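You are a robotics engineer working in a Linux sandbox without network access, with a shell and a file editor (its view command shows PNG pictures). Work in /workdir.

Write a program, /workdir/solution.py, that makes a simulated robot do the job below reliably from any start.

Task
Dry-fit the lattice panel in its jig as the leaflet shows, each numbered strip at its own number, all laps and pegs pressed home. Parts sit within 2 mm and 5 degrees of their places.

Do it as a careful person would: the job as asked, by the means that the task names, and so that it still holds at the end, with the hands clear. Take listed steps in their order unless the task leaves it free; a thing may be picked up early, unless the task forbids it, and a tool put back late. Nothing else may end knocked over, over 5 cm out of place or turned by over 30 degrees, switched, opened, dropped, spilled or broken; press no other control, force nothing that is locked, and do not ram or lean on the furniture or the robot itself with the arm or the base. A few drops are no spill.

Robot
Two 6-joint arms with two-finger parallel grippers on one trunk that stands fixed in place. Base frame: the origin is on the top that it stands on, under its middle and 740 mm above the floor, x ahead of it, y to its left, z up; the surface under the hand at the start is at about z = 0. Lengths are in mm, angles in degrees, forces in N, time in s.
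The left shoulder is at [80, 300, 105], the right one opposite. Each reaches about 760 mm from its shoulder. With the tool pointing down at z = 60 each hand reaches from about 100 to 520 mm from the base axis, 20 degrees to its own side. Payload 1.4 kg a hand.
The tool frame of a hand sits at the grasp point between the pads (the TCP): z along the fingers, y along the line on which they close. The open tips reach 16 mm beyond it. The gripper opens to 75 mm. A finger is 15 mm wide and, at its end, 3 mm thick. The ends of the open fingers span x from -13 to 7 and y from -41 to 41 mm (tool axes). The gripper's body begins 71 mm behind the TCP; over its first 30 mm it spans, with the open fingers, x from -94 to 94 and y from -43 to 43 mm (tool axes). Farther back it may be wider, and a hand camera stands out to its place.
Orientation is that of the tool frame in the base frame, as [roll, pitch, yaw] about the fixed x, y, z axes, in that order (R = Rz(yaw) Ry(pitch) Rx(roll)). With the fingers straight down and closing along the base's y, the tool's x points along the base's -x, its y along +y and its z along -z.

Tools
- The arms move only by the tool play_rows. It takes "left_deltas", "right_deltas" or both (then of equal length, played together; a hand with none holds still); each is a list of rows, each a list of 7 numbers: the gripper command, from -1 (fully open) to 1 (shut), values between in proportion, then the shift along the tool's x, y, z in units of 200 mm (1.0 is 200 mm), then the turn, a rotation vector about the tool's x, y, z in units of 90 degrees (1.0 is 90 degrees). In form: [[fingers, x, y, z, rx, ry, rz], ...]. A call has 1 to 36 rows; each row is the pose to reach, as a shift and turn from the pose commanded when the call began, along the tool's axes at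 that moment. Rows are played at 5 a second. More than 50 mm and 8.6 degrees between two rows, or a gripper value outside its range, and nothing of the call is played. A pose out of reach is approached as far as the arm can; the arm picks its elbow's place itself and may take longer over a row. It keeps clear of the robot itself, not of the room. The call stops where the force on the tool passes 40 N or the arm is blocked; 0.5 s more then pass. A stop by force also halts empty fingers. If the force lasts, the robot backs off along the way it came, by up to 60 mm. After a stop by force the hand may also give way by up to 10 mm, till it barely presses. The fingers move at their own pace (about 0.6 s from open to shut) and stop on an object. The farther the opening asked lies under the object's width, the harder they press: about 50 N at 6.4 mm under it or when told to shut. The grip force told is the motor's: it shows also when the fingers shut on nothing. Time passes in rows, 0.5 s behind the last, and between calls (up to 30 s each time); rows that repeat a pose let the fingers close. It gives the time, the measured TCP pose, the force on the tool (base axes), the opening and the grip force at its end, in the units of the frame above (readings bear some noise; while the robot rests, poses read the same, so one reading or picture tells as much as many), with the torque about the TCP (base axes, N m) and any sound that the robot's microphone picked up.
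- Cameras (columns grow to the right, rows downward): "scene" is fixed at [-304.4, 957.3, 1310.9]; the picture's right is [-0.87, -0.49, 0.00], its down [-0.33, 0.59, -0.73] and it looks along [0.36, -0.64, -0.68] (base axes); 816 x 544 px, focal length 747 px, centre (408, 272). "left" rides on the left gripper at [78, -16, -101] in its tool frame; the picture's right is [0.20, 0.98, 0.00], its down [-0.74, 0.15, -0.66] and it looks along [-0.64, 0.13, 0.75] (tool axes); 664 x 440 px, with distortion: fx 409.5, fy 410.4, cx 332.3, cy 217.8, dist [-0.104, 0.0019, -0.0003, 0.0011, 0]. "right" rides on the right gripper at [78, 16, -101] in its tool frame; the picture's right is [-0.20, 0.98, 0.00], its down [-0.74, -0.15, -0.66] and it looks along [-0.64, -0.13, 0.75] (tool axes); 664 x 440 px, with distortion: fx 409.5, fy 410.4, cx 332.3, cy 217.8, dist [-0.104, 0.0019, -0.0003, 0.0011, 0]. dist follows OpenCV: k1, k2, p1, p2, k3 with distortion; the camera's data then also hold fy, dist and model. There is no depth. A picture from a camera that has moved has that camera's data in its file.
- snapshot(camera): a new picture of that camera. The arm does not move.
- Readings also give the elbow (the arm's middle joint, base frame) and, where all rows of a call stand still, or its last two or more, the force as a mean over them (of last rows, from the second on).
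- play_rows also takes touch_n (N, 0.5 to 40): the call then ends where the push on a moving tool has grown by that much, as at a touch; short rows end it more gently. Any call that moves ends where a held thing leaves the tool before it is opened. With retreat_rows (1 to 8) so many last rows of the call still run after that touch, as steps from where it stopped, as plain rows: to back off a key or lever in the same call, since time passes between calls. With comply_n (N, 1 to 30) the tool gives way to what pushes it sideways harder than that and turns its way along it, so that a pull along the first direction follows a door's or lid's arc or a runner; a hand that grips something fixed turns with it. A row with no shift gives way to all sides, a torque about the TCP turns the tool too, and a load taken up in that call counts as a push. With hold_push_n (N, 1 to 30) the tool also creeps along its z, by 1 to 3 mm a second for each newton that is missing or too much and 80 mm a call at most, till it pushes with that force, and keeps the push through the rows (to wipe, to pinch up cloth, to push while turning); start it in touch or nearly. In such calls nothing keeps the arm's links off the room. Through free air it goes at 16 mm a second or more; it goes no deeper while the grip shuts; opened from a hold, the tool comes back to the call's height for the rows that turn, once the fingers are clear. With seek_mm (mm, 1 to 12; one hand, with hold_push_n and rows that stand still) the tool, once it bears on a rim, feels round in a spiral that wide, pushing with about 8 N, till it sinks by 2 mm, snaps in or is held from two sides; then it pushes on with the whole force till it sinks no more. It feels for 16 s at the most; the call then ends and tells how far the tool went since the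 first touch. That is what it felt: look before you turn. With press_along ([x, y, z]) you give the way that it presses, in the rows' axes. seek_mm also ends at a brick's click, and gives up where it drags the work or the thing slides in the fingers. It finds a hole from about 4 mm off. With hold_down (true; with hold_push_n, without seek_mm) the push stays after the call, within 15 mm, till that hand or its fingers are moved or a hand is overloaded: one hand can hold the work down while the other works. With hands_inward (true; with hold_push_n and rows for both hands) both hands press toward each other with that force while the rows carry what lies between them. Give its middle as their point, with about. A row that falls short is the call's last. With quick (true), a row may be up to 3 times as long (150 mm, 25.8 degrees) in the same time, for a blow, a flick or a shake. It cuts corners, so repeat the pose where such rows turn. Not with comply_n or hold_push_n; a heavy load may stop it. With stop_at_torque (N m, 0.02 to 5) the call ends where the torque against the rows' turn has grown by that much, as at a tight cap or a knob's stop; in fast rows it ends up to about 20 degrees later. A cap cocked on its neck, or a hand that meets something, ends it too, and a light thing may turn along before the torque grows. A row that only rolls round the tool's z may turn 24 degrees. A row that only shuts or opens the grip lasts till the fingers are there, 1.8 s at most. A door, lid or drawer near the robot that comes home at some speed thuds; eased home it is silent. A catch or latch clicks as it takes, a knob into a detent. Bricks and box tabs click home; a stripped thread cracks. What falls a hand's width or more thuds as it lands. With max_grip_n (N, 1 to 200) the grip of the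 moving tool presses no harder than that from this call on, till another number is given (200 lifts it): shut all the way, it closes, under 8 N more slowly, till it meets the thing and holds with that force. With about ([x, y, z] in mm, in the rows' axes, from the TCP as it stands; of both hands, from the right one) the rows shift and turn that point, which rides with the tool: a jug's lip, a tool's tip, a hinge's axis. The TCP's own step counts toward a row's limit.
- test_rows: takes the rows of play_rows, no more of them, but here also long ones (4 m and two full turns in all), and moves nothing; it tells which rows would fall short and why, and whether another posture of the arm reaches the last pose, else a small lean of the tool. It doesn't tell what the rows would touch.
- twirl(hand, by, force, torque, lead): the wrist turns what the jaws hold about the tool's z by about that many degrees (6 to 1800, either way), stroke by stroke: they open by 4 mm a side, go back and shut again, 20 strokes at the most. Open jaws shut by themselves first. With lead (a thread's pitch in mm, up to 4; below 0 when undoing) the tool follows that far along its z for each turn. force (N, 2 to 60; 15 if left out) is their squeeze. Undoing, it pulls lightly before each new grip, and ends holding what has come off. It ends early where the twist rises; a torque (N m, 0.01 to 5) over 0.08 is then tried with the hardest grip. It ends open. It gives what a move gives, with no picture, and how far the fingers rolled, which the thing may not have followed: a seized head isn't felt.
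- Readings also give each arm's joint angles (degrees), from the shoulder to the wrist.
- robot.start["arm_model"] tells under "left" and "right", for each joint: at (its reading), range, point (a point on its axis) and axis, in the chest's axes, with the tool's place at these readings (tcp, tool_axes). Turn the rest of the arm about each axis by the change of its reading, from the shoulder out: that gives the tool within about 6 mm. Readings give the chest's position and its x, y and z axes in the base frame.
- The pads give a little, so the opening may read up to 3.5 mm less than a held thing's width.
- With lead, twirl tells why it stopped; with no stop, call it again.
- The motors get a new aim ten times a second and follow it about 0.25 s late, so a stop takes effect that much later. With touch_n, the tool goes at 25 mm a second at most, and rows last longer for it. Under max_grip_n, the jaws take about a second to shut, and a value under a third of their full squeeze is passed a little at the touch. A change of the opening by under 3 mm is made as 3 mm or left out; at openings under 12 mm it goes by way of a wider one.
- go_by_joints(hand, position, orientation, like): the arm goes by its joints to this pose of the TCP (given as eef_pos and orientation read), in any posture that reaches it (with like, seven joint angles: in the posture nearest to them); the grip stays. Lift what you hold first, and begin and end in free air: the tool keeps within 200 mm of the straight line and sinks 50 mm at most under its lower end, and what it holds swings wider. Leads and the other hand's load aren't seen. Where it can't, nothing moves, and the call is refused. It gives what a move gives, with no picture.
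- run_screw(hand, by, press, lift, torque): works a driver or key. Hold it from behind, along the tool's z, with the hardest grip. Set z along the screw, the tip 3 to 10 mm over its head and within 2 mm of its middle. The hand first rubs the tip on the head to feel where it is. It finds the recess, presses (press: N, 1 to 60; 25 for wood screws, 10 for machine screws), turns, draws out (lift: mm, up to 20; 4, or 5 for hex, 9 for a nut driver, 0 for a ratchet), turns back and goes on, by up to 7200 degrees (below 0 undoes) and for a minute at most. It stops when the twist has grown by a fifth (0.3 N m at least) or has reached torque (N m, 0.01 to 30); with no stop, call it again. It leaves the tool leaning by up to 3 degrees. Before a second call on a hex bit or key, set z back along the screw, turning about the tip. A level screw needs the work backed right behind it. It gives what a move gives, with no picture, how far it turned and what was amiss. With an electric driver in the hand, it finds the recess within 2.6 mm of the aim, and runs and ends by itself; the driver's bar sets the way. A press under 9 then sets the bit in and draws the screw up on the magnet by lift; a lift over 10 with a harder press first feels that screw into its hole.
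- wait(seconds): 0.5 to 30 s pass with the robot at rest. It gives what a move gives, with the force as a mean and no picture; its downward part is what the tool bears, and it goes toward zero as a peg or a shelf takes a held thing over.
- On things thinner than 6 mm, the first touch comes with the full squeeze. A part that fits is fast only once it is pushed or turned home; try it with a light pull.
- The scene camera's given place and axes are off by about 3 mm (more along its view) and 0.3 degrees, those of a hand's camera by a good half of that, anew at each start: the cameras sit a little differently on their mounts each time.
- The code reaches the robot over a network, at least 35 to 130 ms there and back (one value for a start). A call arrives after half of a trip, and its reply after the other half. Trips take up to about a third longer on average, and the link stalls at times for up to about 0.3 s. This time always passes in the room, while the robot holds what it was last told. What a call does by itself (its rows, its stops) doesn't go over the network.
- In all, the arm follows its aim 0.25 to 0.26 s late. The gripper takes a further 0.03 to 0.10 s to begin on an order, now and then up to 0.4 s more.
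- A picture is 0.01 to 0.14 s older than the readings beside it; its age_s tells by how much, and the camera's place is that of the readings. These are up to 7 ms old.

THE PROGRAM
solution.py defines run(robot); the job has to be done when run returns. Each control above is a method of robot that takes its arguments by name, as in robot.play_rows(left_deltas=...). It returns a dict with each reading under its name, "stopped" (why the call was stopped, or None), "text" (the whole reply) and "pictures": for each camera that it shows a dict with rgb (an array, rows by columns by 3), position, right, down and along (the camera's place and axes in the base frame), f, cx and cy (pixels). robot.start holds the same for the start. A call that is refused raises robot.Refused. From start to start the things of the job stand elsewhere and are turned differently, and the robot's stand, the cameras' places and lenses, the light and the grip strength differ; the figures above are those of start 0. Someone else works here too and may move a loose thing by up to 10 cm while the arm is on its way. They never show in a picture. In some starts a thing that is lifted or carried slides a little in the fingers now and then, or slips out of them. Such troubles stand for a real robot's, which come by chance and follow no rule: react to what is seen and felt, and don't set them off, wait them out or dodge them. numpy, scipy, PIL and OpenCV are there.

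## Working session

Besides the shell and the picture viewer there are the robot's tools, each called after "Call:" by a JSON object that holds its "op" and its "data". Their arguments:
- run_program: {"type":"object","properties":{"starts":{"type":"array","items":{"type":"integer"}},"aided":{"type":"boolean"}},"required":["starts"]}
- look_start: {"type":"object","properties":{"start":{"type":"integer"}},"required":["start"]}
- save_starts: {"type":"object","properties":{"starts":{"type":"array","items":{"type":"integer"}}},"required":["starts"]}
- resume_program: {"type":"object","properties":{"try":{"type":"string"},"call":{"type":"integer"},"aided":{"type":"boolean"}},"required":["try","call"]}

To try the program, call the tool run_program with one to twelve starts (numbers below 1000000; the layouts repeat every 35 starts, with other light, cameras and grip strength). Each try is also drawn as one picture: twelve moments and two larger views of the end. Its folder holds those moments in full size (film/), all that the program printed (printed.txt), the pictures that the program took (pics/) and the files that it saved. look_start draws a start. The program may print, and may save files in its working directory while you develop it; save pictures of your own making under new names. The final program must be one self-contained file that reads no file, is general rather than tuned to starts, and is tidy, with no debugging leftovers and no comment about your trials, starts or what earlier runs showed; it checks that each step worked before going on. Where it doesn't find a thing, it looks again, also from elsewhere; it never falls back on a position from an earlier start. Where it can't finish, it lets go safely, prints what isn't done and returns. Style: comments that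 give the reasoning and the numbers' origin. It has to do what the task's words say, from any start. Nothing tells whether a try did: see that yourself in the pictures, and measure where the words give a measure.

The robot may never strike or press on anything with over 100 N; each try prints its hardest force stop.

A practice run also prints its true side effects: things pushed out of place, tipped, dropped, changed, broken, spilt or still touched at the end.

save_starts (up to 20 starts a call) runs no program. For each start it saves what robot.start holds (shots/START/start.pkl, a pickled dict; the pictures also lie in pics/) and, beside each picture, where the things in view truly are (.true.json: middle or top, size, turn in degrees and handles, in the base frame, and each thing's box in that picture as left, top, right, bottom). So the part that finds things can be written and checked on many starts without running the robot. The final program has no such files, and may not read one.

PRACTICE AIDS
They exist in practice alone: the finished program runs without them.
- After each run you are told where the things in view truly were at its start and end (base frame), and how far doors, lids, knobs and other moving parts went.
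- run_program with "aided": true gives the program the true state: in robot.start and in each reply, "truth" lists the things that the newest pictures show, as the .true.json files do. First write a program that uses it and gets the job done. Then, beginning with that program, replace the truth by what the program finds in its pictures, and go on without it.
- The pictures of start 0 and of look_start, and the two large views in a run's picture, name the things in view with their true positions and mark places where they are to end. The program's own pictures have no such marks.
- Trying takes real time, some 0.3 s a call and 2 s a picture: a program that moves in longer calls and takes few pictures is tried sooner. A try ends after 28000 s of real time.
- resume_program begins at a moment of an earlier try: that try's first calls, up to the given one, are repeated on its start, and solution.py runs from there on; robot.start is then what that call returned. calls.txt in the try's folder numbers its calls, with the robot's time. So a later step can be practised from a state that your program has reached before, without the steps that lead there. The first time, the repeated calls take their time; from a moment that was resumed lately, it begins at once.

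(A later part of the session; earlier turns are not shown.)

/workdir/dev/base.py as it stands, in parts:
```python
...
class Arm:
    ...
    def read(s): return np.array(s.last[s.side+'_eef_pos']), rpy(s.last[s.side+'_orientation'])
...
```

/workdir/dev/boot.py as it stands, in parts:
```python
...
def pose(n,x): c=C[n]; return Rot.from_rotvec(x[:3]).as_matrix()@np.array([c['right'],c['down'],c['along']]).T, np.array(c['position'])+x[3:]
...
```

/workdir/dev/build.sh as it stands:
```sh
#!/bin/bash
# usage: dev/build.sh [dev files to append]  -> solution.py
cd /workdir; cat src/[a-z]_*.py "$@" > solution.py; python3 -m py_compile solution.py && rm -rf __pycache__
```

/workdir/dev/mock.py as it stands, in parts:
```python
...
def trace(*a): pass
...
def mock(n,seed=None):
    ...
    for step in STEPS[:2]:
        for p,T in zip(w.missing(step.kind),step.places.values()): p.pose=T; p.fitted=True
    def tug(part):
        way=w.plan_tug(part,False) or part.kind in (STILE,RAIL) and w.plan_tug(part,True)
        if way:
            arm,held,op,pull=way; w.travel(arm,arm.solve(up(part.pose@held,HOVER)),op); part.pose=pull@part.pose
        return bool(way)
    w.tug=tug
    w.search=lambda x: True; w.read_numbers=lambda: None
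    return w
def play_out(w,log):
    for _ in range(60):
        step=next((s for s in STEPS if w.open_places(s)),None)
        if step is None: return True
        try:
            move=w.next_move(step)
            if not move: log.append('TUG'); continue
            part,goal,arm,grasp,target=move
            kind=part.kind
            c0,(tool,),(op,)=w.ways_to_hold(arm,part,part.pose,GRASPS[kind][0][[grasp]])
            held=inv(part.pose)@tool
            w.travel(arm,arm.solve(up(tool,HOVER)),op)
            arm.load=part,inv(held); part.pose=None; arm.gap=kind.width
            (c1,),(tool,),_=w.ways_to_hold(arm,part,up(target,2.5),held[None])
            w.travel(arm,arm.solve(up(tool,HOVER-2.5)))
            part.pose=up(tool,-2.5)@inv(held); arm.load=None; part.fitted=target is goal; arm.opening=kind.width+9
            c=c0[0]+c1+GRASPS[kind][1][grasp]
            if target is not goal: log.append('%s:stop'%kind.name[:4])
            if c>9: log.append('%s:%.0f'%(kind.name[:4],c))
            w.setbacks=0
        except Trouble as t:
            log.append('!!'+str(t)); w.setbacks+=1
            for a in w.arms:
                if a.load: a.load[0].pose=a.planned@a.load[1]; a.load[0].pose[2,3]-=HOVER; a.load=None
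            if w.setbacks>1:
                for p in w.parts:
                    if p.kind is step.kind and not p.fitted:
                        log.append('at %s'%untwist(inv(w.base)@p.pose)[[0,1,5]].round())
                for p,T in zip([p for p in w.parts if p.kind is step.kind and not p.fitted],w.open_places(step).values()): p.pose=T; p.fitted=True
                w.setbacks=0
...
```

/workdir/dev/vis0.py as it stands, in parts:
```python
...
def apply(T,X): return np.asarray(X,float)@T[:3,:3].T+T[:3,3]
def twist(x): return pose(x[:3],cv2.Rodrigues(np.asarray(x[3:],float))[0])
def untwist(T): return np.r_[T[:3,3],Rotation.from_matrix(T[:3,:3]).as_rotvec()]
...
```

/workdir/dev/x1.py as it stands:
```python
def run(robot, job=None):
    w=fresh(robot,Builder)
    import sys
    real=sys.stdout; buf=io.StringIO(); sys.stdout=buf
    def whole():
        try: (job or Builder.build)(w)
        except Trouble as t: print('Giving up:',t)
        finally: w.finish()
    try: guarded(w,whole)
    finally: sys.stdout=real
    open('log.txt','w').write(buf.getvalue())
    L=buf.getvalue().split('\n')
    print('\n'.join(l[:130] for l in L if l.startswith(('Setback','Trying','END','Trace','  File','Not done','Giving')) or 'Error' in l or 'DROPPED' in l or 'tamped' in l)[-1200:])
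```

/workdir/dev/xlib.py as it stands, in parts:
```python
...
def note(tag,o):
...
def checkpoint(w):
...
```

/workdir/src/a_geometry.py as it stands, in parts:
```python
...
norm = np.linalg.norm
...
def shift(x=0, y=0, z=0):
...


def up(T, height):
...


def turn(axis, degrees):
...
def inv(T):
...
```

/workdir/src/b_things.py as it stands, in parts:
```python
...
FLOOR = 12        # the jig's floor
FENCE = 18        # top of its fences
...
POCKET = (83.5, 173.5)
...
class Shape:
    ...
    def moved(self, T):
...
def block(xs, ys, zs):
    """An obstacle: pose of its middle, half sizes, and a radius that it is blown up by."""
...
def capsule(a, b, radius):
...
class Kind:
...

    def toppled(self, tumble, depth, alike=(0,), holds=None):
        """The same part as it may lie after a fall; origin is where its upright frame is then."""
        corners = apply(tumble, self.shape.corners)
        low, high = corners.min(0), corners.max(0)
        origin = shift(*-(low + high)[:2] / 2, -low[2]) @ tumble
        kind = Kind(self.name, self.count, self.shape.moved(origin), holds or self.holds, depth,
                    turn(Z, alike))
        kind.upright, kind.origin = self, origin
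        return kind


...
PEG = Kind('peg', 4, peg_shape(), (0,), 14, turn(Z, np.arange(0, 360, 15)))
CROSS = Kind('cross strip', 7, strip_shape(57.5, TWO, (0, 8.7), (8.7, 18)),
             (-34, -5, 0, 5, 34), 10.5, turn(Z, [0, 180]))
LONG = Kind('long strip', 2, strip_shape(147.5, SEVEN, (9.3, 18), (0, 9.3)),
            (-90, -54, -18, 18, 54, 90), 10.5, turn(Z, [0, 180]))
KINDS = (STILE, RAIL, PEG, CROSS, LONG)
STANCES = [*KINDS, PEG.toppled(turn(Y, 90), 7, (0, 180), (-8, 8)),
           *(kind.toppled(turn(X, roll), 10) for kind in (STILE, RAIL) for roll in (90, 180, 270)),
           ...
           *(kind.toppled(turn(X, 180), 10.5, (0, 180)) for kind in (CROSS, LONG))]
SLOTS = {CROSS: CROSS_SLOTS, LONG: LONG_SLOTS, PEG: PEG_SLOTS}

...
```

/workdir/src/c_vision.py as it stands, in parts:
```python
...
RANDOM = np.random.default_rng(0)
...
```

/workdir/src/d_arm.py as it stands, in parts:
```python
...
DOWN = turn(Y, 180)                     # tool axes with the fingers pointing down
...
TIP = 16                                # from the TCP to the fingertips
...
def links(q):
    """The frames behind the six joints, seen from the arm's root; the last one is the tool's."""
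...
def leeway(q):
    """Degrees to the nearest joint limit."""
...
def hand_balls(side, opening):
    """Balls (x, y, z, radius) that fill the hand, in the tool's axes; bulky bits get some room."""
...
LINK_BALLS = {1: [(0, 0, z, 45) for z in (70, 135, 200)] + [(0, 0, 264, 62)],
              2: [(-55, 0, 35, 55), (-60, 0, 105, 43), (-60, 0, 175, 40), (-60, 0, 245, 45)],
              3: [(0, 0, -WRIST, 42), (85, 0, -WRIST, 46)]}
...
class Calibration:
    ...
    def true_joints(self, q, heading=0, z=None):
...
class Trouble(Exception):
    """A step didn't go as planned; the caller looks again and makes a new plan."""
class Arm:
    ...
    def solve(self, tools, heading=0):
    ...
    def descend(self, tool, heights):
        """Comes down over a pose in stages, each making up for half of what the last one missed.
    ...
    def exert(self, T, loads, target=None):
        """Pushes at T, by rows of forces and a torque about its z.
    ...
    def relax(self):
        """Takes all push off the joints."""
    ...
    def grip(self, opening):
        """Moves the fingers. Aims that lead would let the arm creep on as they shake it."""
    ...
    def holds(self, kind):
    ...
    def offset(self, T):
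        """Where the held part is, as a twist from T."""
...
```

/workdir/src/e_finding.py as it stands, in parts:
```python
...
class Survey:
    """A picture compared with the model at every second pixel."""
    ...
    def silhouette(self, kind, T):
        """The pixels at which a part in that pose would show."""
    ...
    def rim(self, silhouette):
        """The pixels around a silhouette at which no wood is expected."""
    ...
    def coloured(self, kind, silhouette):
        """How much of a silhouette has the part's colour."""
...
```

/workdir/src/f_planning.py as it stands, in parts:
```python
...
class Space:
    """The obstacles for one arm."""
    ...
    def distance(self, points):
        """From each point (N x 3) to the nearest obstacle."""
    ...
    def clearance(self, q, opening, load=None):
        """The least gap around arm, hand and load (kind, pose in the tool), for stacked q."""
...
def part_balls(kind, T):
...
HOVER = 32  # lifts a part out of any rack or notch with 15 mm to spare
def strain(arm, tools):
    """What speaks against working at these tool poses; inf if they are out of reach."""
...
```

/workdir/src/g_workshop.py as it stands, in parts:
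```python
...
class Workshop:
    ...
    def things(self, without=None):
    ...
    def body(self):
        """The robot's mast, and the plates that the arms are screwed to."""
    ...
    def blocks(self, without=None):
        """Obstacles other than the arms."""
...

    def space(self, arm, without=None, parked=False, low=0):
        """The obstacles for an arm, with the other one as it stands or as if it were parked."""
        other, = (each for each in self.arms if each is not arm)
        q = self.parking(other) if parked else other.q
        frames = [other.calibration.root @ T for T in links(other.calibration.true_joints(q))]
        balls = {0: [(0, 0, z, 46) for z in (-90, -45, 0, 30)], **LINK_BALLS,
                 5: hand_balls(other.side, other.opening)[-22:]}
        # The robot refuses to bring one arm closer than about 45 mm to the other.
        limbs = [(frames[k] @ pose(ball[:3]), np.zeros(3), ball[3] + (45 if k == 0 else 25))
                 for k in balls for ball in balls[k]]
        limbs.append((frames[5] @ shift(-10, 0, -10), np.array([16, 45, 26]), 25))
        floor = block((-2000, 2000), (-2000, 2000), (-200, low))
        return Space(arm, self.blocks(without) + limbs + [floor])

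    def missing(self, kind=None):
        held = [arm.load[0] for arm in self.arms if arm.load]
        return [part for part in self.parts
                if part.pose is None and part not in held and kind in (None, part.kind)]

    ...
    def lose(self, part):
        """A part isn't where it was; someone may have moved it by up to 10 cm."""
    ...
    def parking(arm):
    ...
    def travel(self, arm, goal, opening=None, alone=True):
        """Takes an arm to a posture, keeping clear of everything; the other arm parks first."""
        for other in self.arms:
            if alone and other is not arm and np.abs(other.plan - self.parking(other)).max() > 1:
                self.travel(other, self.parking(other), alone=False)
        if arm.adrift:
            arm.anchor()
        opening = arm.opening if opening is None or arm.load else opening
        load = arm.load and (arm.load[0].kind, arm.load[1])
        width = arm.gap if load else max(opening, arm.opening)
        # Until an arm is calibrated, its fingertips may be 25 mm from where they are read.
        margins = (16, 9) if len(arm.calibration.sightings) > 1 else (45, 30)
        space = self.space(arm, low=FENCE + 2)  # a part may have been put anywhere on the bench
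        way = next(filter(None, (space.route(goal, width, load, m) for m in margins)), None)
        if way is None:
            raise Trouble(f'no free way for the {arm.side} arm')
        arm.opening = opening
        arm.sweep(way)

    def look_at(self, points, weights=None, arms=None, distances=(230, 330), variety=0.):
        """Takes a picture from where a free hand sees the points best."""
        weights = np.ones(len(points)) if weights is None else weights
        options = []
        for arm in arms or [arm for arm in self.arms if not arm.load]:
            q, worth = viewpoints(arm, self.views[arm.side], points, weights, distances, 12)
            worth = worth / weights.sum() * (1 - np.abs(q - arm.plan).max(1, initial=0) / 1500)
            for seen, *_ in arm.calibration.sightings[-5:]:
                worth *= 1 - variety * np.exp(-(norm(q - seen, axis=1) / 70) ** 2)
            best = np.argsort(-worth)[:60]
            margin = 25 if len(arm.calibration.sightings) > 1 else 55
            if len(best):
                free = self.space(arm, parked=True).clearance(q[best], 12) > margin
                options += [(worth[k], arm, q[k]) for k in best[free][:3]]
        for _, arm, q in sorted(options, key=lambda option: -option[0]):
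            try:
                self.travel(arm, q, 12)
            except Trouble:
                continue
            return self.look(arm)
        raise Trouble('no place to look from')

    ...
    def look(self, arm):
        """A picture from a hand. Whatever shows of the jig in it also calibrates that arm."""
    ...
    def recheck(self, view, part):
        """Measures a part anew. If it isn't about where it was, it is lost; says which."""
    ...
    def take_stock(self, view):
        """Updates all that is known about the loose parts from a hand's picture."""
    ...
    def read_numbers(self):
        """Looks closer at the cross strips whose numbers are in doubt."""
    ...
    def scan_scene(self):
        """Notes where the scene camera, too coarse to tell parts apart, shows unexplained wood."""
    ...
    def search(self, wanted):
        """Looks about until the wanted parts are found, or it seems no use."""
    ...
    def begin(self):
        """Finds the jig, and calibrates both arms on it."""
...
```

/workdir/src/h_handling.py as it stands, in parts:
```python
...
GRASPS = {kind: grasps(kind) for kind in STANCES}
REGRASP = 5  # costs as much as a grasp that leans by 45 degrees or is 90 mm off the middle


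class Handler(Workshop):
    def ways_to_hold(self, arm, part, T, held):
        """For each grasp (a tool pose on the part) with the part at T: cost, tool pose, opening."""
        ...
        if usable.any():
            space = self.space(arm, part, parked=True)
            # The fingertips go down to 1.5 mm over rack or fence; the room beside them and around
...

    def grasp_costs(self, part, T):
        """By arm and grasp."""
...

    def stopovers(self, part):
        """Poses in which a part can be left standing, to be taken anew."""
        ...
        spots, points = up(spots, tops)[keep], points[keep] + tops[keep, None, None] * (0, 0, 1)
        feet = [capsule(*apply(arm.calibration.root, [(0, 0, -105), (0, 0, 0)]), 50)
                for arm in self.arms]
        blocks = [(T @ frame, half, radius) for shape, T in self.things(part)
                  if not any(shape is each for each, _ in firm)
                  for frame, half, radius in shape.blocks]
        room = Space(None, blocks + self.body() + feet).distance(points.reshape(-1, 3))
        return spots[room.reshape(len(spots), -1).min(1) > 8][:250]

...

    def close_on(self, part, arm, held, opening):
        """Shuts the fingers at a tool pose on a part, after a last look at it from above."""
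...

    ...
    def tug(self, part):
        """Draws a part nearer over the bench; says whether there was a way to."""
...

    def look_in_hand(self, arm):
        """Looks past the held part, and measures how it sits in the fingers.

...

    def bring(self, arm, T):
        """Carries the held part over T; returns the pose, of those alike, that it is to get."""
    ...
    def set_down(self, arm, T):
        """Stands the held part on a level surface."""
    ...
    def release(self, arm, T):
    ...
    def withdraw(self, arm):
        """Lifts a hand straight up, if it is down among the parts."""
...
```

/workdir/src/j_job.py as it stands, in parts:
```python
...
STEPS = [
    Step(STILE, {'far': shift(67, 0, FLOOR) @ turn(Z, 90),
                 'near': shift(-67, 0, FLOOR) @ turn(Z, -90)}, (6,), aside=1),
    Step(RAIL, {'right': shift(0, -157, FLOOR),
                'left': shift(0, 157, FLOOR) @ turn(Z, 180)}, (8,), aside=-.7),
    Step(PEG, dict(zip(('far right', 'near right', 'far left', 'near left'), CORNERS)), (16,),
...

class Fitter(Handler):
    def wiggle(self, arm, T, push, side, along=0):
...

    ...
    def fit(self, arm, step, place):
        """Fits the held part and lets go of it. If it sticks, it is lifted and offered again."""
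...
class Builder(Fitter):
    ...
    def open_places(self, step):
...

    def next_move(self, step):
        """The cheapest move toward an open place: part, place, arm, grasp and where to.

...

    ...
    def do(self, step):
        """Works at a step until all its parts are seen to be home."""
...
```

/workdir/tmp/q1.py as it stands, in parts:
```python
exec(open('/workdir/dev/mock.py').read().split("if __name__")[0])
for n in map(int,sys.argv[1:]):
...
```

View /workdir/tmp/a.png

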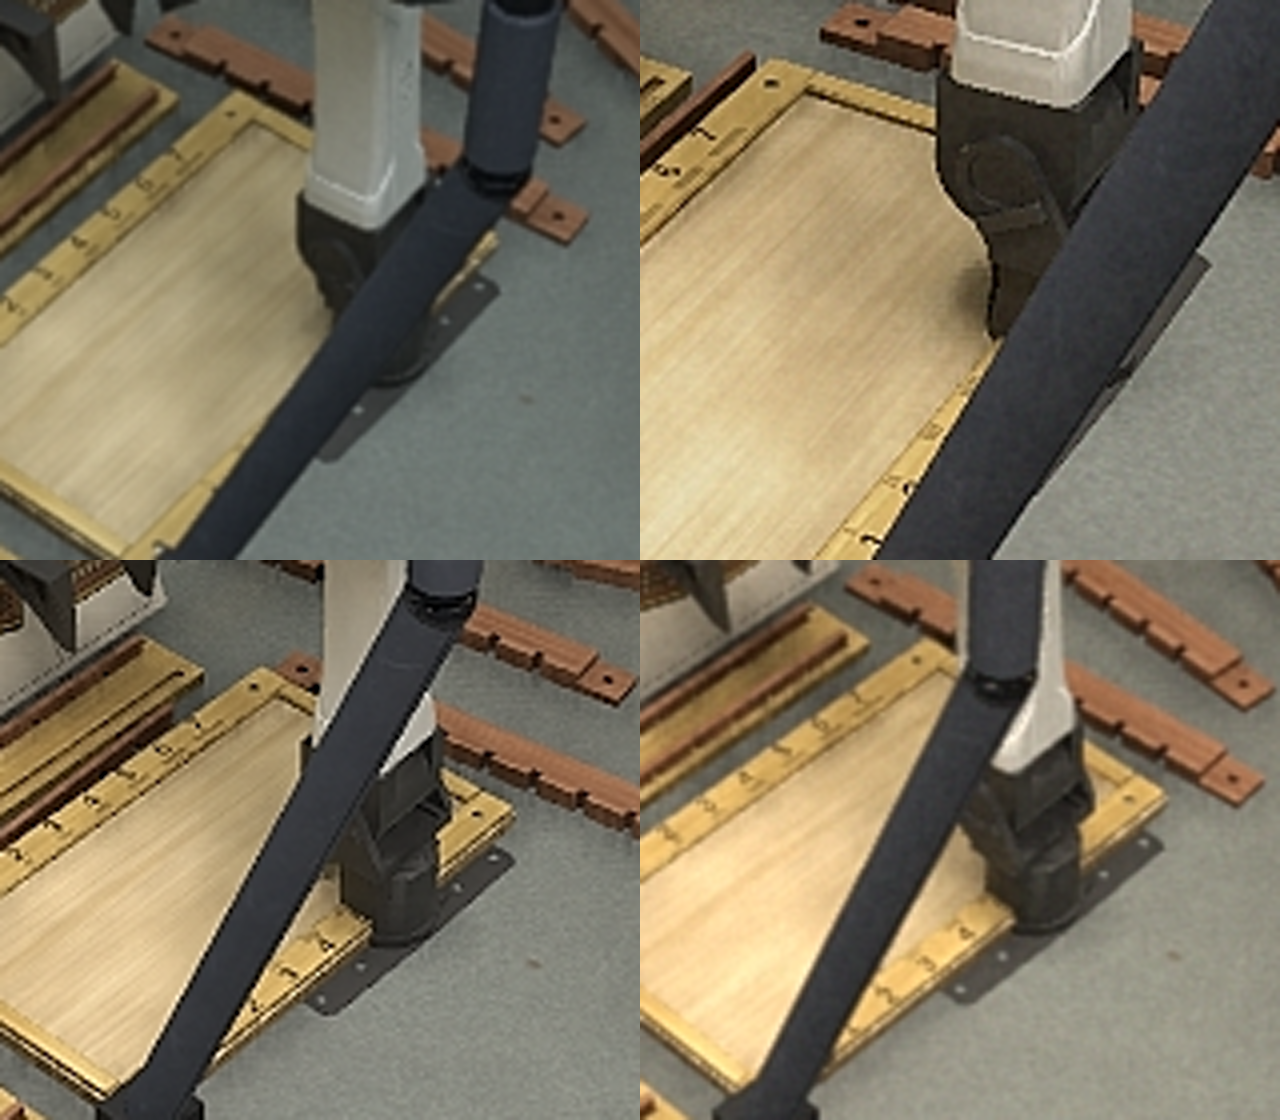

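```bash
cd /workdir && python3 - <<'EOF'
p='src/g_workshop.py'; s=open(p).read()
a=s.index("    def space("); b=s.index("    def missing(")
s=s[:a]+'''    def other(self, arm):
        return self.arms[1 - self.arms.index(arm)]

    def space(self, arm, without=None, q=None, low=0):
        """The obstacles for an arm, with the other one parked or in the posture q."""
        other = self.other(arm)
        q = self.parking(other) if q is None else q
        frames = [other.calibration.root @ T for T in links(other.calibration.true_joints(q))]
        balls = {0: [(0, 0, z, 46) for z in (-90, -45, 0, 30)], **LINK_BALLS,
                 5: hand_balls(other.side, other.opening)[-22:]}
        # The robot refuses to bring one arm closer than about 45 mm to the other.
        limbs = [(frames[k] @ pose(ball[:3]), np.zeros(3), ball[3] + (45 if k == 0 else 25))
                 for k in balls for ball in balls[k]]
        limbs.append((frames[5] @ shift(-10, 0, -10), np.array([16, 45, 26]), 15))
        if other.load:
            part, seat = other.load
            limbs += [(frames[5] @ seat @ T, half, 5) for T, half, _ in part.kind.shape.blocks]
        floor = block((-2000, 2000), (-2000, 2000), (-200, low))
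        return Space(arm, self.blocks(without) + limbs + [floor])

'''+s[b:]
s=s.replace("""        for other in self.arms:
            if alone and other is not arm and np.abs(other.plan - self.parking(other)).max() > 1:
                self.travel(other, self.parking(other), alone=False)
""","""        other = self.other(arm)
        if alone and np.abs(other.plan - self.parking(other)).max() > 1:
            self.travel(other, self.parking(other), alone=False)
""")
s=s.replace("space = self.space(arm, low=FENCE + 2)  # a part may have been put anywhere on the bench","space = self.space(arm, q=other.q, low=FENCE + 2)  # a part may have been put anywhere")
s=s.replace("self.space(arm, parked=True)","self.space(arm)")
open(p,'w').write(s)

p='src/h_handling.py'; s=open(p).read()
s=s.replace("self.space(arm, part, parked=True)","self.space(arm, part)")
a=s.index("    def close_on("); b=s.index("    def look_in_hand(")
s=s[:a]+'''    def hover(self, part, arm, held, opening):
        """Goes over a tool pose on a part, and has a last look at the part from there."""
        name = part.kind.name
        self.travel(arm, arm.solve(up(part.pose @ held, HOVER)), opening)
        view, before = self.look(arm), part.pose
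        if not self.recheck(view, part):
            self.take_stock(view)
            raise Trouble(f'the {name} is not where it was')
        trace('refit', untwist(inv(before) @ part.pose))
        return view

    @staticmethod
    def take_hold(arm, kind, T, held):
        """Shuts the fingers on a part at T; gives its pose in the tool, or None if they missed."""
        opening = arm.opening
        arm.grip(0)
        miss = untwist(inv(T @ held) @ arm.tool)
        trace('gripped', miss, arm.gap, arm.force)
        if arm.holds(kind):  # the pads centre the part and square it to themselves
            return inv(held @ twist(miss * (1, 0, 1, 0, 1, 0)))
        arm.grip(opening)
        return None

    def pick(self, part, arm, grasp):
        kind = part.kind
        _, (tool,), (opening,) = self.ways_to_hold(arm, part, part.pose, GRASPS[kind][0][[grasp]])
        held = inv(part.pose) @ tool
        view = self.hover(part, arm, held, opening)
        survey = Survey(view, self.things())
        if survey.coloured(STILE, survey.rim(survey.silhouette(kind, part.pose))) > .08:
            self.take_stock(view)
            raise Trouble(f'something lies beside the {kind.name}')
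        tool = part.pose @ held
        arm.descend(tool, (24, 16, 7, 0))
        if arm.tool[2, 3] > tool[2, 3] + 3:
            raise Trouble(f'the fingers did not get down beside the {kind.name}')
        seat = self.take_hold(arm, kind, part.pose, held)
        if seat is None:
            self.lose(part)
            raise Trouble(f'the fingers did not close on the {kind.name}')
        arm.load, part.pose, part.fitted = (part, seat), None, False
        arm.move(up(tool, HOVER), step=5)
        self.look_in_hand(arm)

    def pulls(self, part):
        """Shifts over the bench that bring a part into the open or nearer, the best first."""
        balls = part_balls(part.kind, up(part.pose, 4))
        space, options = Space(None, self.blocks(part) + self.feet()), []
        for heading, length in itertools.product(range(0, 360, 20), (35, 60, 85)):
            way = length * turn(Z, heading)[:3, X]
            gaps = np.array([space.distance(balls[:, :3] + share * way) - balls[:, 3]
                             for share in np.linspace(0, 1, 8)])
            # It must not come closer to anything than it is, nor than 10 mm, as it may turn.
            if gaps.min() > min(gaps[0].min() - .5, 10):
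                T = pose(way) @ part.pose
                away = min(norm((arm.calibration.root - T)[:2, 3]) for arm in self.arms)
                options.append((min(self.grasp_costs(part, T).min(), 30) + length / 50
                                + abs(away - 300) / 30 - min(gaps[-1].min(), 25) / 5, way))
        return [way for _, way in sorted(options, key=lambda option: option[0])]

    def plan_drag(self, part):
        """The arm, the tool pose on the part and the pull for a drag; None if there is no way.

        Shut fingers need no room beside the part and may lean any way, which adds reach.
        """
        kind, count = part.kind, 8000
        along, yaw, tilt, lean = (RANDOM.uniform(-span, span, count)
                                  for span in (min(kind.length / 4, 45), 180, 50, 38))
        held = turn(Z, yaw) @ turn(X, tilt) @ DOWN @ turn(Y, lean)
        tips = apply(held, list(itertools.product((-6, 5.5), (-2.7, 2.7), [TIP])))
        lowest = tips[np.arange(count), tips[..., 2].argmin(1)]
        held = shift(along, 0, kind.height) @ pose(-lowest) @ held
        for way in self.pulls(part)[:6]:
            options = []
            for arm in self.arms:
                tools = pose(np.outer((0, .5, 1), way))[:, None] @ part.pose @ held
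                costs = (strain(arm, tools)[0].max(0) + (lean / 20) ** 2 + (tilt / 25) ** 2
                         + (along / 30) ** 2)
                best = np.argsort(costs)[:min(np.isfinite(costs).sum(), 100)]
                if len(best):
                    q = arm.solve(up(tools[:, best], 8)).reshape(-1, 6)
                    room = self.space(arm, part).clearance(q, 0).reshape(3, -1).min(0)
                    options += [(costs[k], arm, held[k], way) for k in best[room > 7.5][:1]]
            if options:
                return min(options, key=lambda option: option[0])[1:]
        return None

    def drag(self, part):
        """Draws a part that can't be grasped over the bench, by pressing on its top.

        Says whether there was a way to.
        """
        plan = self.plan_drag(part)
        if plan:
            arm, held, way = plan
            trace('drag', untwist(part.pose), untwist(held), way)
            self.hover(part, arm, held, 0)
            tool = arm.descend(part.pose @ held, (20, 10, 3))
            # The pads hold better than wood does on the bench, which takes about half the push.
            for share in np.linspace(0, 1, int(norm(way) / 20) + 2):
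                load = np.r_[3 * (share > 0) * way[:2] / norm(way), -6, 0]
                arm.exert(pose((arm.planned @ shift(z=TIP))[:3, 3]), np.array([load] * 5),
                          pose(share * way) @ tool)
                note('d', untwist(inv(part.pose) @ arm.tool @ inv(held)))
            arm.relax()
            part.pose = pose(way) @ part.pose
            self.lose(part)  # how well it has followed isn't known, so it is looked for anew
            arm.move(up(arm.planned, HOVER), step=6)
        return bool(plan)

    def plan_meeting(self, giver, taker):
        """Where in the air the other hand can take a toppled part by what should be its top.

        Gives the giver's posture, the taker's as it waits, and its tool pose on the part.
        """
        part, seat = giver.load
        kind, given, count = part.kind.upright, inv(seat @ part.kind.origin), 20000
        held, costs = GRASPS[kind]
        held = (kind.alike[:, None] @ held).reshape(-1, 4, 4)
        ours, theirs = hand_balls(giver.side, giver.gap), hand_balls(taker.side, kind.width + 15)
        gaps = (norm(apply(held, theirs[:, :3])[:, :, None] - apply(given, ours[:, :3]), axis=3)
                - theirs[:, 3:] - ours[:, 3]).min((1, 2))
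        costs = np.resize(costs, len(held)) + np.where(gaps > 2, 150 / gaps.clip(2, 45), np.inf)
        picks = RANDOM.choice(np.argsort(costs)[:20], count)
        spots = self.base @ pose(RANDOM.uniform((200, -120, 110), (400, 120, 260), (count, 3)),
                                 Rotation.from_quat(RANDOM.normal(size=(count, 4))).as_matrix())
        back = shift(z=(0, -WAITING))[:, None]
        ours, theirs = giver.solve(spots @ given @ back), taker.solve(spots @ held[picks] @ back)
        room = leeway(np.vstack([ours, theirs])).min(0)
        costs = costs[picks] + np.where(room > 6, 60 / room.clip(6), np.inf) + spots[:, 2, 3] / 50
        for k in np.argsort(costs)[:min(np.isfinite(costs).sum(), 200)]:
            space = self.space(giver, low=FENCE)
            if space.clearance(ours[:, k], 75, (part.kind, seat)).min() > 20 and \\
                    self.space(taker, q=ours[0, k]).clearance(theirs[1:, k], 75)[0] > 12 and \\
                    self.space(taker).clearance(theirs[:, k], 75).min() > 25:
                return ours[0, k], theirs[1, k], held[picks[k]]
        raise Trouble(f'the {kind.name} can not be passed to the other hand as it is held')

    def hand_over(self, giver):
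        """Rights a toppled part by passing it to the other hand, as no wrist turns far enough."""
        taker, (part, seat) = self.other(giver), giver.load
        kind = part.kind.upright
        offering, waiting, held = self.plan_meeting(giver, taker)
        self.travel(giver, offering)
        self.travel(taker, waiting, kind.width + 30, alone=False)
        giver.relax()  # which also tells whether the part is still there
        T = giver.tool @ seat @ part.kind.origin
        taker.move(T @ held, step=4)
        taken = self.take_hold(taker, kind, T, held)
        if taken is None:
            taker.move(taker.planned @ shift(z=-WAITING))
            raise Trouble(f'the other hand did not get hold of the {kind.name}')
        part.kind, giver.load, taker.load = kind, None, (part, taken)
        giver.grip(giver.gap + 20)
        giver.move(giver.planned @ shift(z=-WAITING))
        self.look_in_hand(taker)

'''+s[b:]
s=s.replace("""        feet = [capsule(*apply(arm.calibration.root, [(0, 0, -105), (0, 0, 0)]), 50)
                for arm in self.arms]
""","")
s=s.replace("blocks + self.body() + feet)","blocks + self.body() + self.feet())")
s=s.replace("""    def stopovers(""","""    def feet(self):
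        return [capsule(*apply(arm.calibration.root, [(0, 0, -105), (0, 0, 0)]), 50)
                for arm in self.arms]

    def stopovers(""")
s=s.replace("""off the middle
""","""off the middle
WAITING = 80  # how far back a hand stands from a part that the other one holds
""")
open(p,'w').write(s)

p='src/b_things.py'; s=open(p).read()
a=s.index("STANCES = "); b=s.index("SLOTS = {")
s=s[:a]+'''# Toppled parts are taken off their middles, which leaves room for the other hand.
STANCES = [*KINDS, PEG.toppled(turn(Y, 90), 11, 7, (0, 180)),
           *(kind.toppled(turn(X, roll), hold, 10)
             for kind, hold in ((STILE, 54), (RAIL, 36)) for roll in (90, 180, 270)),
           *(kind.toppled(turn(X, roll), hold, depth, alike)
             for kind, hold in ((CROSS, 34), (LONG, 54))
             for roll, depth, alike in ((90, 5, (0,)), (180, 10.5, (0, 180))))]
'''+s[b:]
s=s.replace("def toppled(self, tumble, depth, alike=(0,), holds=None):","def toppled(self, tumble, hold, depth, alike=(0,)):")
s=s.replace("self.shape.moved(origin), holds or self.holds, depth,","self.shape.moved(origin), (-hold, hold), depth,")
open(p,'w').write(s)

p='src/j_job.py'; s=open(p).read()
a=s.index("    def next_move("); b=s.index("    def do(")
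s=s[:a]+'''    def candidates(self, step):
        """The loose parts of a step. If some lie in the jig, and so in the way, only those."""
        parts = [part for part in self.parts if part.kind.upright is step.kind and not part.fitted]
        self.search(parts)
        if step.kind is CROSS:
            self.read_numbers()
        parts = [part for part in parts if part.loose]
        return [part for part in parts if in_jig(part)] or parts

    def next_move(self, step, parts):
        """The cheapest move toward an open place: part, place, arm, grasp and where to; or None."""
        moves = []
        for name, goal in self.open_places(step).items():
            moves += [(self.plan(part, goal), part, goal) for part in parts
                      if part.kind is step.kind and (step.kind is not CROSS or part.number == name)]
            moves = [move for move in moves if np.isfinite(move[0][0])]
            if moves and not self.setbacks:
                break
        if not moves:
            return None
        (cost, arm, grasp, target), part, goal = min(moves, key=lambda move: move[0][0])
        trace('plan', cost, part.kind.name, arm.side, untwist(GRASPS[part.kind][0][grasp]), untwist(part.pose), '->', 'goal' if target is goal else 'stop', untwist(target))
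        return part, goal, arm, grasp, target

    def stand_down(self, arm):
        """Stands the held part wherever that is easy."""
        part, seat = arm.load
        spots = self.stopovers(part)
        costs = [self.ways_to_hold(arm, part, up(T, 2.5), inv(seat)[None])[0][0] for T in spots]
        self.set_down(arm, spots[np.argmin(costs + RANDOM.uniform(0, 1, len(costs)))])

    def shift_aside(self, part):
        """Leaves a part upright and in the open, or a step nearer to that; says whether it could."""
        costs = self.grasp_costs(part, part.pose)
        if np.isinf(costs.min()):
            return self.drag(part)
        costs += RANDOM.uniform(0, 2 * self.setbacks, costs.shape)
        index, grasp = np.unravel_index(costs.argmin(), costs.shape)
        arm = self.arms[index]
        self.pick(part, arm, grasp)
        if part.kind not in KINDS:
            self.hand_over(arm)
            arm = self.other(arm)
        self.stand_down(arm)
        return True

    def advance(self, step):
        """Moves one part, to its place or toward it."""
        parts = self.candidates(step)
        intruders = [part for part in self.parts if part.loose and in_jig(part)
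                     and part.kind is not step.kind]
        move = None if intruders else self.next_move(step, parts)
        if move is None:
            parts = intruders or parts
            if not any(self.shift_aside(parts[k]) for k in RANDOM.permutation(len(parts))):
                raise Trouble(f'no {step.kind.name} is found that can be brought to its place')
            return
        part, goal, arm, grasp, target = move
        self.pick(part, arm, grasp)
        if target is goal:
            self.fit(arm, step, goal)
            self.setbacks = 0
        else:
            self.set_down(arm, target)

    def free_hands(self):
        """After a setback: notes what was dropped, and stands down what is still held."""
        for arm in self.arms:
            if arm.load and not arm.holds(arm.load[0].kind):
                part, seat = arm.load
                arm.load, part.pose = None, arm.tool @ seat
                trace('DROPPED', part.kind.name, untwist(part.pose))
                self.lose(part)
                self.scan_scene()
            if arm.load or arm.tool[2, 3] < 100:
                self.withdraw(arm)
            if arm.load:
                self.stand_down(arm)

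'''+s[b:]
s=s.replace('''class Fitter(Handler):''','''def in_jig(part):
    return (np.abs(part_balls(part.kind, part.pose)[:, :2]) < np.add(POCKET, 10)).all(1).any()


class Fitter(Handler):''')
open(p,'w').write(s)

p='dev/mock.py'; s=open(p).read()
a=s.index("    def tug(part):"); b=s.index("    w.search=")
s=s[:a]+'''    def drag(part):
        way=w.plan_drag(part)
        if way:
            arm,held,pull=way; w.travel(arm,arm.solve(up(part.pose@held,HOVER)),0); part.pose=pose(pull)@part.pose
        return bool(way)
    w.drag=drag
'''+s[b:]
s=s.replace("""            move=w.next_move(step)
            if not move: log.append('TUG'); continue
""","""            parts=w.candidates(step); move=w.next_move(step,parts)
            if not move:
                if not any(np.isinf(w.grasp_costs(p,p.pose).min()) and w.drag(p) for p in parts): raise Trouble('no '+step.kind.name)
                log.append('DRAG'); continue
""")
open(p,'w').write(s)
EOF
grep -n "parked" src/*.py | head; export OMP_NUM_THREADS=1; (timeout 500 python3 dev/mock.py 0 2 4 > tmp/o1.txt 2>&1 & timeout 500 python3 dev/mock.py 7 17 29 > tmp/o2.txt 2>&1; wait); cat tmp/o1.txt tmp/o2.txt
```

```text
src/f_planning.py:107:    """The parked posture, swung and rolled like q."""
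src/g_workshop.py:75:        """The obstacles for an arm, with the other one parked or in the posture q."""
0 (310, -185) 15s stil:stop rail:stop DRAG cros:stop
2 (310, -185) 10s DRAG
4 (310, 115) 11s rail:stop rail:stop DRAG
7 (310, -85) 23s stil:stop DRAG peg:stop
17 (310, -185) 16s rail:stop DRAG DRAG cros:stop
29 (260, -135) 28s rail:stop DRAG peg:stop
```

```bash
cd /workdir && cat > dev/x6.py <<'EOF'
_run=run
import copy
def foot(w):
    w.search([p for p in w.parts if p.kind in (STILE,RAIL)])
    goal=shift(-15,0,FLOOR)@turn(Z,-90)
    for _ in range(5):
        try:
            w.free_hands()
            (c,arm,grasp,target),p=min(((w.plan(p,goal),p) for p in w.parts if p.kind is STILE and p.loose),key=lambda m:m[0][0])
            trace('plan',c,arm.side,target is goal)
            w.pick(p,arm,grasp)
            if target is not goal: w.set_down(arm,target); continue
            T=w.bring(arm,goal); break
        except Trouble as t: print('Setback',t); w.setbacks+=1
    tool=arm.descend(T@inv(arm.load[1]),(20,10,4,1))
    for x in range(-8,-53,-4):
        arm.move(shift(x,0,1)@tool,step=2); trace('foot',x-15,(arm.tool@arm.load[1])[:3,3],arm.offset(T)[3:],arm.force)
        if (arm.tool@arm.load[1])[0,3]-(x-15)>9: break
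    w.release(arm,T@twist(arm.offset(T)*(1,1,0,0,0,1)))
def topple(w,p,stance):
    costs=w.grasp_costs(p,p.pose)+3*(np.abs(np.abs(GRASPS[p.kind][0][:,0,3])-abs(stance.holds[0]))>12)*(p.kind is not PEG)
    i,g=np.unravel_index(costs.argmin(),costs.shape); arm=w.arms[i]; kind=p.kind
    w.pick(p,arm,g)
    fake=copy.copy(kind); fake.upright=stance; fake.origin=inv(stance.origin); p.kind=fake
    global part_balls
    pb=part_balls; part_balls=lambda k,T: pb(kind if k is fake else k,T)
    try: w.hand_over(arm)
    finally:
        part_balls=pb
        if p.kind is fake: p.kind=kind
    w.stand_down(w.other(arm)); trace('TOPPLED',p.kind.name,untwist(p.pose)); w.lose(p)
def recover(w,kind):
    for _ in range(5):
        try:
            w.free_hands(); w.search(w.missing(kind))
            ps=[p for p in w.parts if p.loose and p.kind not in KINDS]
            trace('FOUND',[(STANCES.index(p.kind),untwist(p.pose)) for p in ps],len(w.missing()))
            if not ps: return
            w.shift_aside(ps[0]); trace('RIGHTED',STANCES.index(ps[0].kind),None if ps[0].pose is None else untwist(ps[0].pose))
        except Trouble as t: print('Setback',t); w.setbacks+=1
def flips(w,todo):
    w.search(w.parts)
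    for k in todo:
        st=STANCES[k]; w.setbacks=0
        try:
            w.free_hands(); checkpoint(w)
            p=min([p for p in w.parts if p.kind is st.upright and p.loose],key=lambda p:w.grasp_costs(p,p.pose).min())
            topple(w,p,st)
        except Trouble as t: print('Setback',t)
        recover(w,st.upright)
def frame(w):
    w.search(w.parts); w.do(STEPS[0]); w.do(STEPS[1])
    for k in range(4):
        p=[p for p in w.parts if p.kind is RAIL][k%2]; p.fitted=False
        w.do(STEPS[1])
def job(w):
    w.begin(); x,y=inv(w.base)[:2,3]
    if x<180: foot(w)
    elif abs(y-15)<20: flips(w,(12,6,10))
    else: frame(w)
def run(robot): _run(robot,job)
EOF
dev/build.sh dev/dbg.py dev/xlib.py dev/x1.py dev/x6.py
```

```text
(no output)
```

Call:
{"op": "run_program", "data": {"starts": [22,2,3]}}

```text
start 22: the program ran to its end; ended at 221 s after 77 calls; force stops 0; side effects: none; picture: runs/029_start22/film.png
truly, at the start (base frame, mm): frame stile middle [98.0, -470.0, 8.0], turned 8.0 degrees; frame rail middle [141.0, -711.0, 8.0], turned -157.0 degrees; frame stile middle [243.0, -565.0, 8.0], turned 8.0 degrees; numbered cross strip middle [-92.0, 25.0, 9.0], turned -72.0 degrees; numbered cross strip middle [103.0, 55.0, 16.0], turned -90.0 degrees; numbered cross strip middle [144.0, 55.0, 16.0], turned -90.0 degrees; numbered cross strip middle [185.0, 55.0, 16.0], turned -90.0 degrees; numbered cross strip middle [226.0, 55.0, 16.0], turned -90.0 degrees; numbered cross strip middle [267.0, 55.0, 16.0], turned -90.0 degrees; numbered cross strip middle [308.0, 55.0, 16.0], turned -90.0 degrees; long notched strip middle [283.0, -200.0, 9.0], turned 92.0 degrees; long notched strip middle [349.0, -235.0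, 16.0], turned -90.0 degrees; corner peg middle [117.0, 170.0, 23.0], turned -90.0 degrees; corner peg middle [162.0, 170.0, 23.0], turned -90.0 degrees; corner peg middle [207.0, 170.0, 23.0], turned -90.0 degrees; corner peg middle [252.0, 170.0, 23.0], turned -90.0 degrees
truly, at the end (base frame, mm): frame stile middle [69.0, -471.0, 8.0], turned 180.0 degrees; frame rail middle [141.0, -711.0, 8.0], turned -157.0 degrees; frame stile middle [243.0, -565.0, 8.0], turned 8.0 degrees; frame rail middle [359.0, -704.0, 8.0], turned -34.0 degrees; numbered cross strip middle [-92.0, 25.0, 9.0], turned -72.0 degrees; numbered cross strip middle [103.0, 55.0, 16.0], turned -90.0 degrees; numbered cross strip middle [144.0, 55.0, 16.0], turned -90.0 degrees; numbered cross strip middle [185.0, 55.0, 16.0], turned -90.0 degrees; numbered cross strip middle [226.0, 55.0, 16.0], turned -90.0 degrees; numbered cross strip middle [267.0, 55.0, 16.0], turned -90.0 degrees; numbered cross strip middle [308.0, 55.0, 16.0], turned -90.0 degrees; long notched strip middle [283.0, -200.0, 9.0], turned 92.0 degrees; long notched strip middle [349.0, -235.0, 16.0], turned -90.0 degrees; corner peg middle [117.0, 170.0, 23.0], turned -90.0 degrees; corner peg middle [162.0, 170.0, 23.0], turned -90.0 degrees; corner peg middle [207.0, 170.0, 23.0], turned -90.0 degrees
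Giving up: the right arm was stopped: at its reach
Not done: stile (far), stile (near), rail (right), rail (left), peg (far right), peg (near right), peg (far left), peg (near left)
END calls 77 pics 21 cpu 19

start 2: the program ran to its end; ended at 1374 s after 600 calls; force stops 0; side effects: none; picture: runs/029_start2/film.png
truly, at the start (base frame, mm): frame stile middle [250.0, -419.0, 8.0], turned 1.0 degrees; frame rail middle [316.0, -583.0, 8.0], turned 27.0 degrees; frame stile middle [372.0, -472.0, 8.0], turned 0.0 degrees; frame rail middle [567.0, -577.0, 8.0], turned -131.0 degrees; numbered cross strip middle [128.0, 120.0, 9.0], turned -46.0 degrees; numbered cross strip middle [253.0, 105.0, 16.0], turned -90.0 degrees; numbered cross strip middle [294.0, 105.0, 16.0], turned -90.0 degrees; numbered cross strip middle [335.0, 105.0, 16.0], turned -90.0 degrees; numbered cross strip middle [376.0, 105.0, 16.0], turned -90.0 degrees; numbered cross strip middle [417.0, 105.0, 16.0], turned -90.0 degrees; numbered cross strip middle [458.0, 105.0, 16.0], turned -90.0 degrees; long notched strip middle [461.0, -185.0, 16.0], turned -90.0 degrees; long notched strip middle [499.0, -185.0, 16.0], turned -90.0 degrees; corner peg middle [267.0, 220.0, 23.0], turned -90.0 degrees; corner peg middle [312.0, 220.0, 23.0], turned -90.0 degrees; corner peg middle [357.0, 220.0, 23.0], turned -90.0 degrees
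truly, at the end (base frame, mm): frame stile middle [377.0, -185.0, 20.0], turned 90.0 degrees; frame rail middle [309.0, -342.0, 20.0], turned 0.0 degrees; frame stile middle [243.0, -185.0, 20.0], turned -90.0 degrees; frame rail middle [310.0, -29.0, 20.0], turned -180.0 degrees; numbered cross strip middle [128.0, 120.0, 9.0], turned -46.0 degrees; numbered cross strip middle [253.0, 105.0, 16.0], turned -90.0 degrees; numbered cross strip middle [294.0, 105.0, 16.0], turned -90.0 degrees; numbered cross strip middle [335.0, 105.0, 16.0], turned -90.0 degrees; numbered cross strip middle [376.0, 105.0, 16.0], turned -90.0 degrees; numbered cross strip middle [417.0, 105.0, 16.0], turned -90.0 degrees; numbered cross strip middle [458.0, 105.0, 16.0], turned -90.0 degrees; long notched strip middle [461.0, -185.0, 16.0], turned -90.0 degrees; long notched strip middle [499.0, -185.0, 16.0], turned -90.0 degrees; corner peg middle [267.0, 220.0, 23.0], turned -90.0 degrees; corner peg middle [312.0, 220.0, 23.0], turned -90.0 degrees; corner peg middle [357.0, 220.0, 23.0], turned -90.0 degrees
Trying again, as the rail is stuck 6 mm over its place.
Trying again, as the rail is stuck 6 mm over its place.
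Setback: the rail is stuck 5 mm over its place.
Setback: the rail is not where it was.
Setback: the rail is not where it was.
Setback: the rail is not where it was.
Not done: peg (far right), peg (near right), peg (far left), peg (near left), cross strip (1), cross strip (2), cross strip (3), c
END calls 600 pics 127 cpu 93

start 3: the program ran to its end; ended at 700 s after 275 calls; force stops 0; side effects: none; picture: runs/029_start3/film.png
truly, at the start (base frame, mm): frame stile middle [321.0, -219.0, 8.0], turned -5.0 degrees; frame rail middle [352.0, -410.0, 8.0], turned 60.0 degrees; frame stile middle [346.0, -291.0, 8.0], turned -2.0 degrees; frame rail middle [513.0, -419.0, 8.0], turned -45.0 degrees; numbered cross strip middle [147.0, 181.0, 9.0], turned -69.0 degrees; numbered cross strip middle [253.0, 305.0, 16.0], turned -90.0 degrees; numbered cross strip middle [310.0, 222.0, 9.0], turned 6.0 degrees; numbered cross strip middle [335.0, 305.0, 16.0], turned -90.0 degrees; numbered cross strip middle [376.0, 305.0, 16.0], turned -90.0 degrees; numbered cross strip middle [417.0, 305.0, 16.0], turned -90.0 degrees; numbered cross strip middle [458.0, 305.0, 16.0], turned -90.0 degrees; long notched strip middle [461.0, 15.0, 16.0], turned -90.0 degrees; long notched strip middle [499.0, 15.0, 16.0], turned -90.0 degrees; corner peg middle [267.0, 420.0, 23.0], turned -90.0 degrees; corner peg middle [312.0, 420.0, 23.0], turned -90.0 degrees; corner peg middle [357.0, 420.0, 23.0], turned -90.0 degrees
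truly, at the end (base frame, mm): frame stile middle [146.0, -437.0, 8.0], turned 30.0 degrees; frame rail middle [402.0, -461.0, 8.0], turned -90.0 degrees; frame stile middle [346.0, -291.0, 8.0], turned -2.0 degrees; frame rail middle [513.0, -419.0, 8.0], turned -45.0 degrees; numbered cross strip middle [147.0, 181.0, 9.0], turned -69.0 degrees; numbered cross strip middle [253.0, 305.0, 16.0], turned -90.0 degrees; numbered cross strip middle [71.0, 61.0, 9.0], turned -60.0 degrees; numbered cross strip middle [376.0, 305.0, 16.0], turned -90.0 degrees; numbered cross strip middle [417.0, 305.0, 16.0], turned -90.0 degrees; numbered cross strip middle [458.0, 305.0, 16.0], turned -90.0 degrees; long notched strip middle [461.0, 15.0, 16.0], turned -90.0 degrees; long notched strip middle [499.0, 15.0, 16.0], turned -90.0 degrees; corner peg middle [267.0, 420.0, 23.0], turned -90.0 degrees; corner peg middle [312.0, 420.0, 23.0], turned -90.0 degrees; corner peg middle [357.0, 420.0, 23.0], turned -90.0 degrees; corner peg middle [402.0, 420.0, 23.0], turned -90.0 degrees
Not done: stile (far), stile (near), rail (right), rail (left), peg (far right), peg (near right), peg (far left), peg (near left)
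END calls 275 pics 54 cpu 47
```

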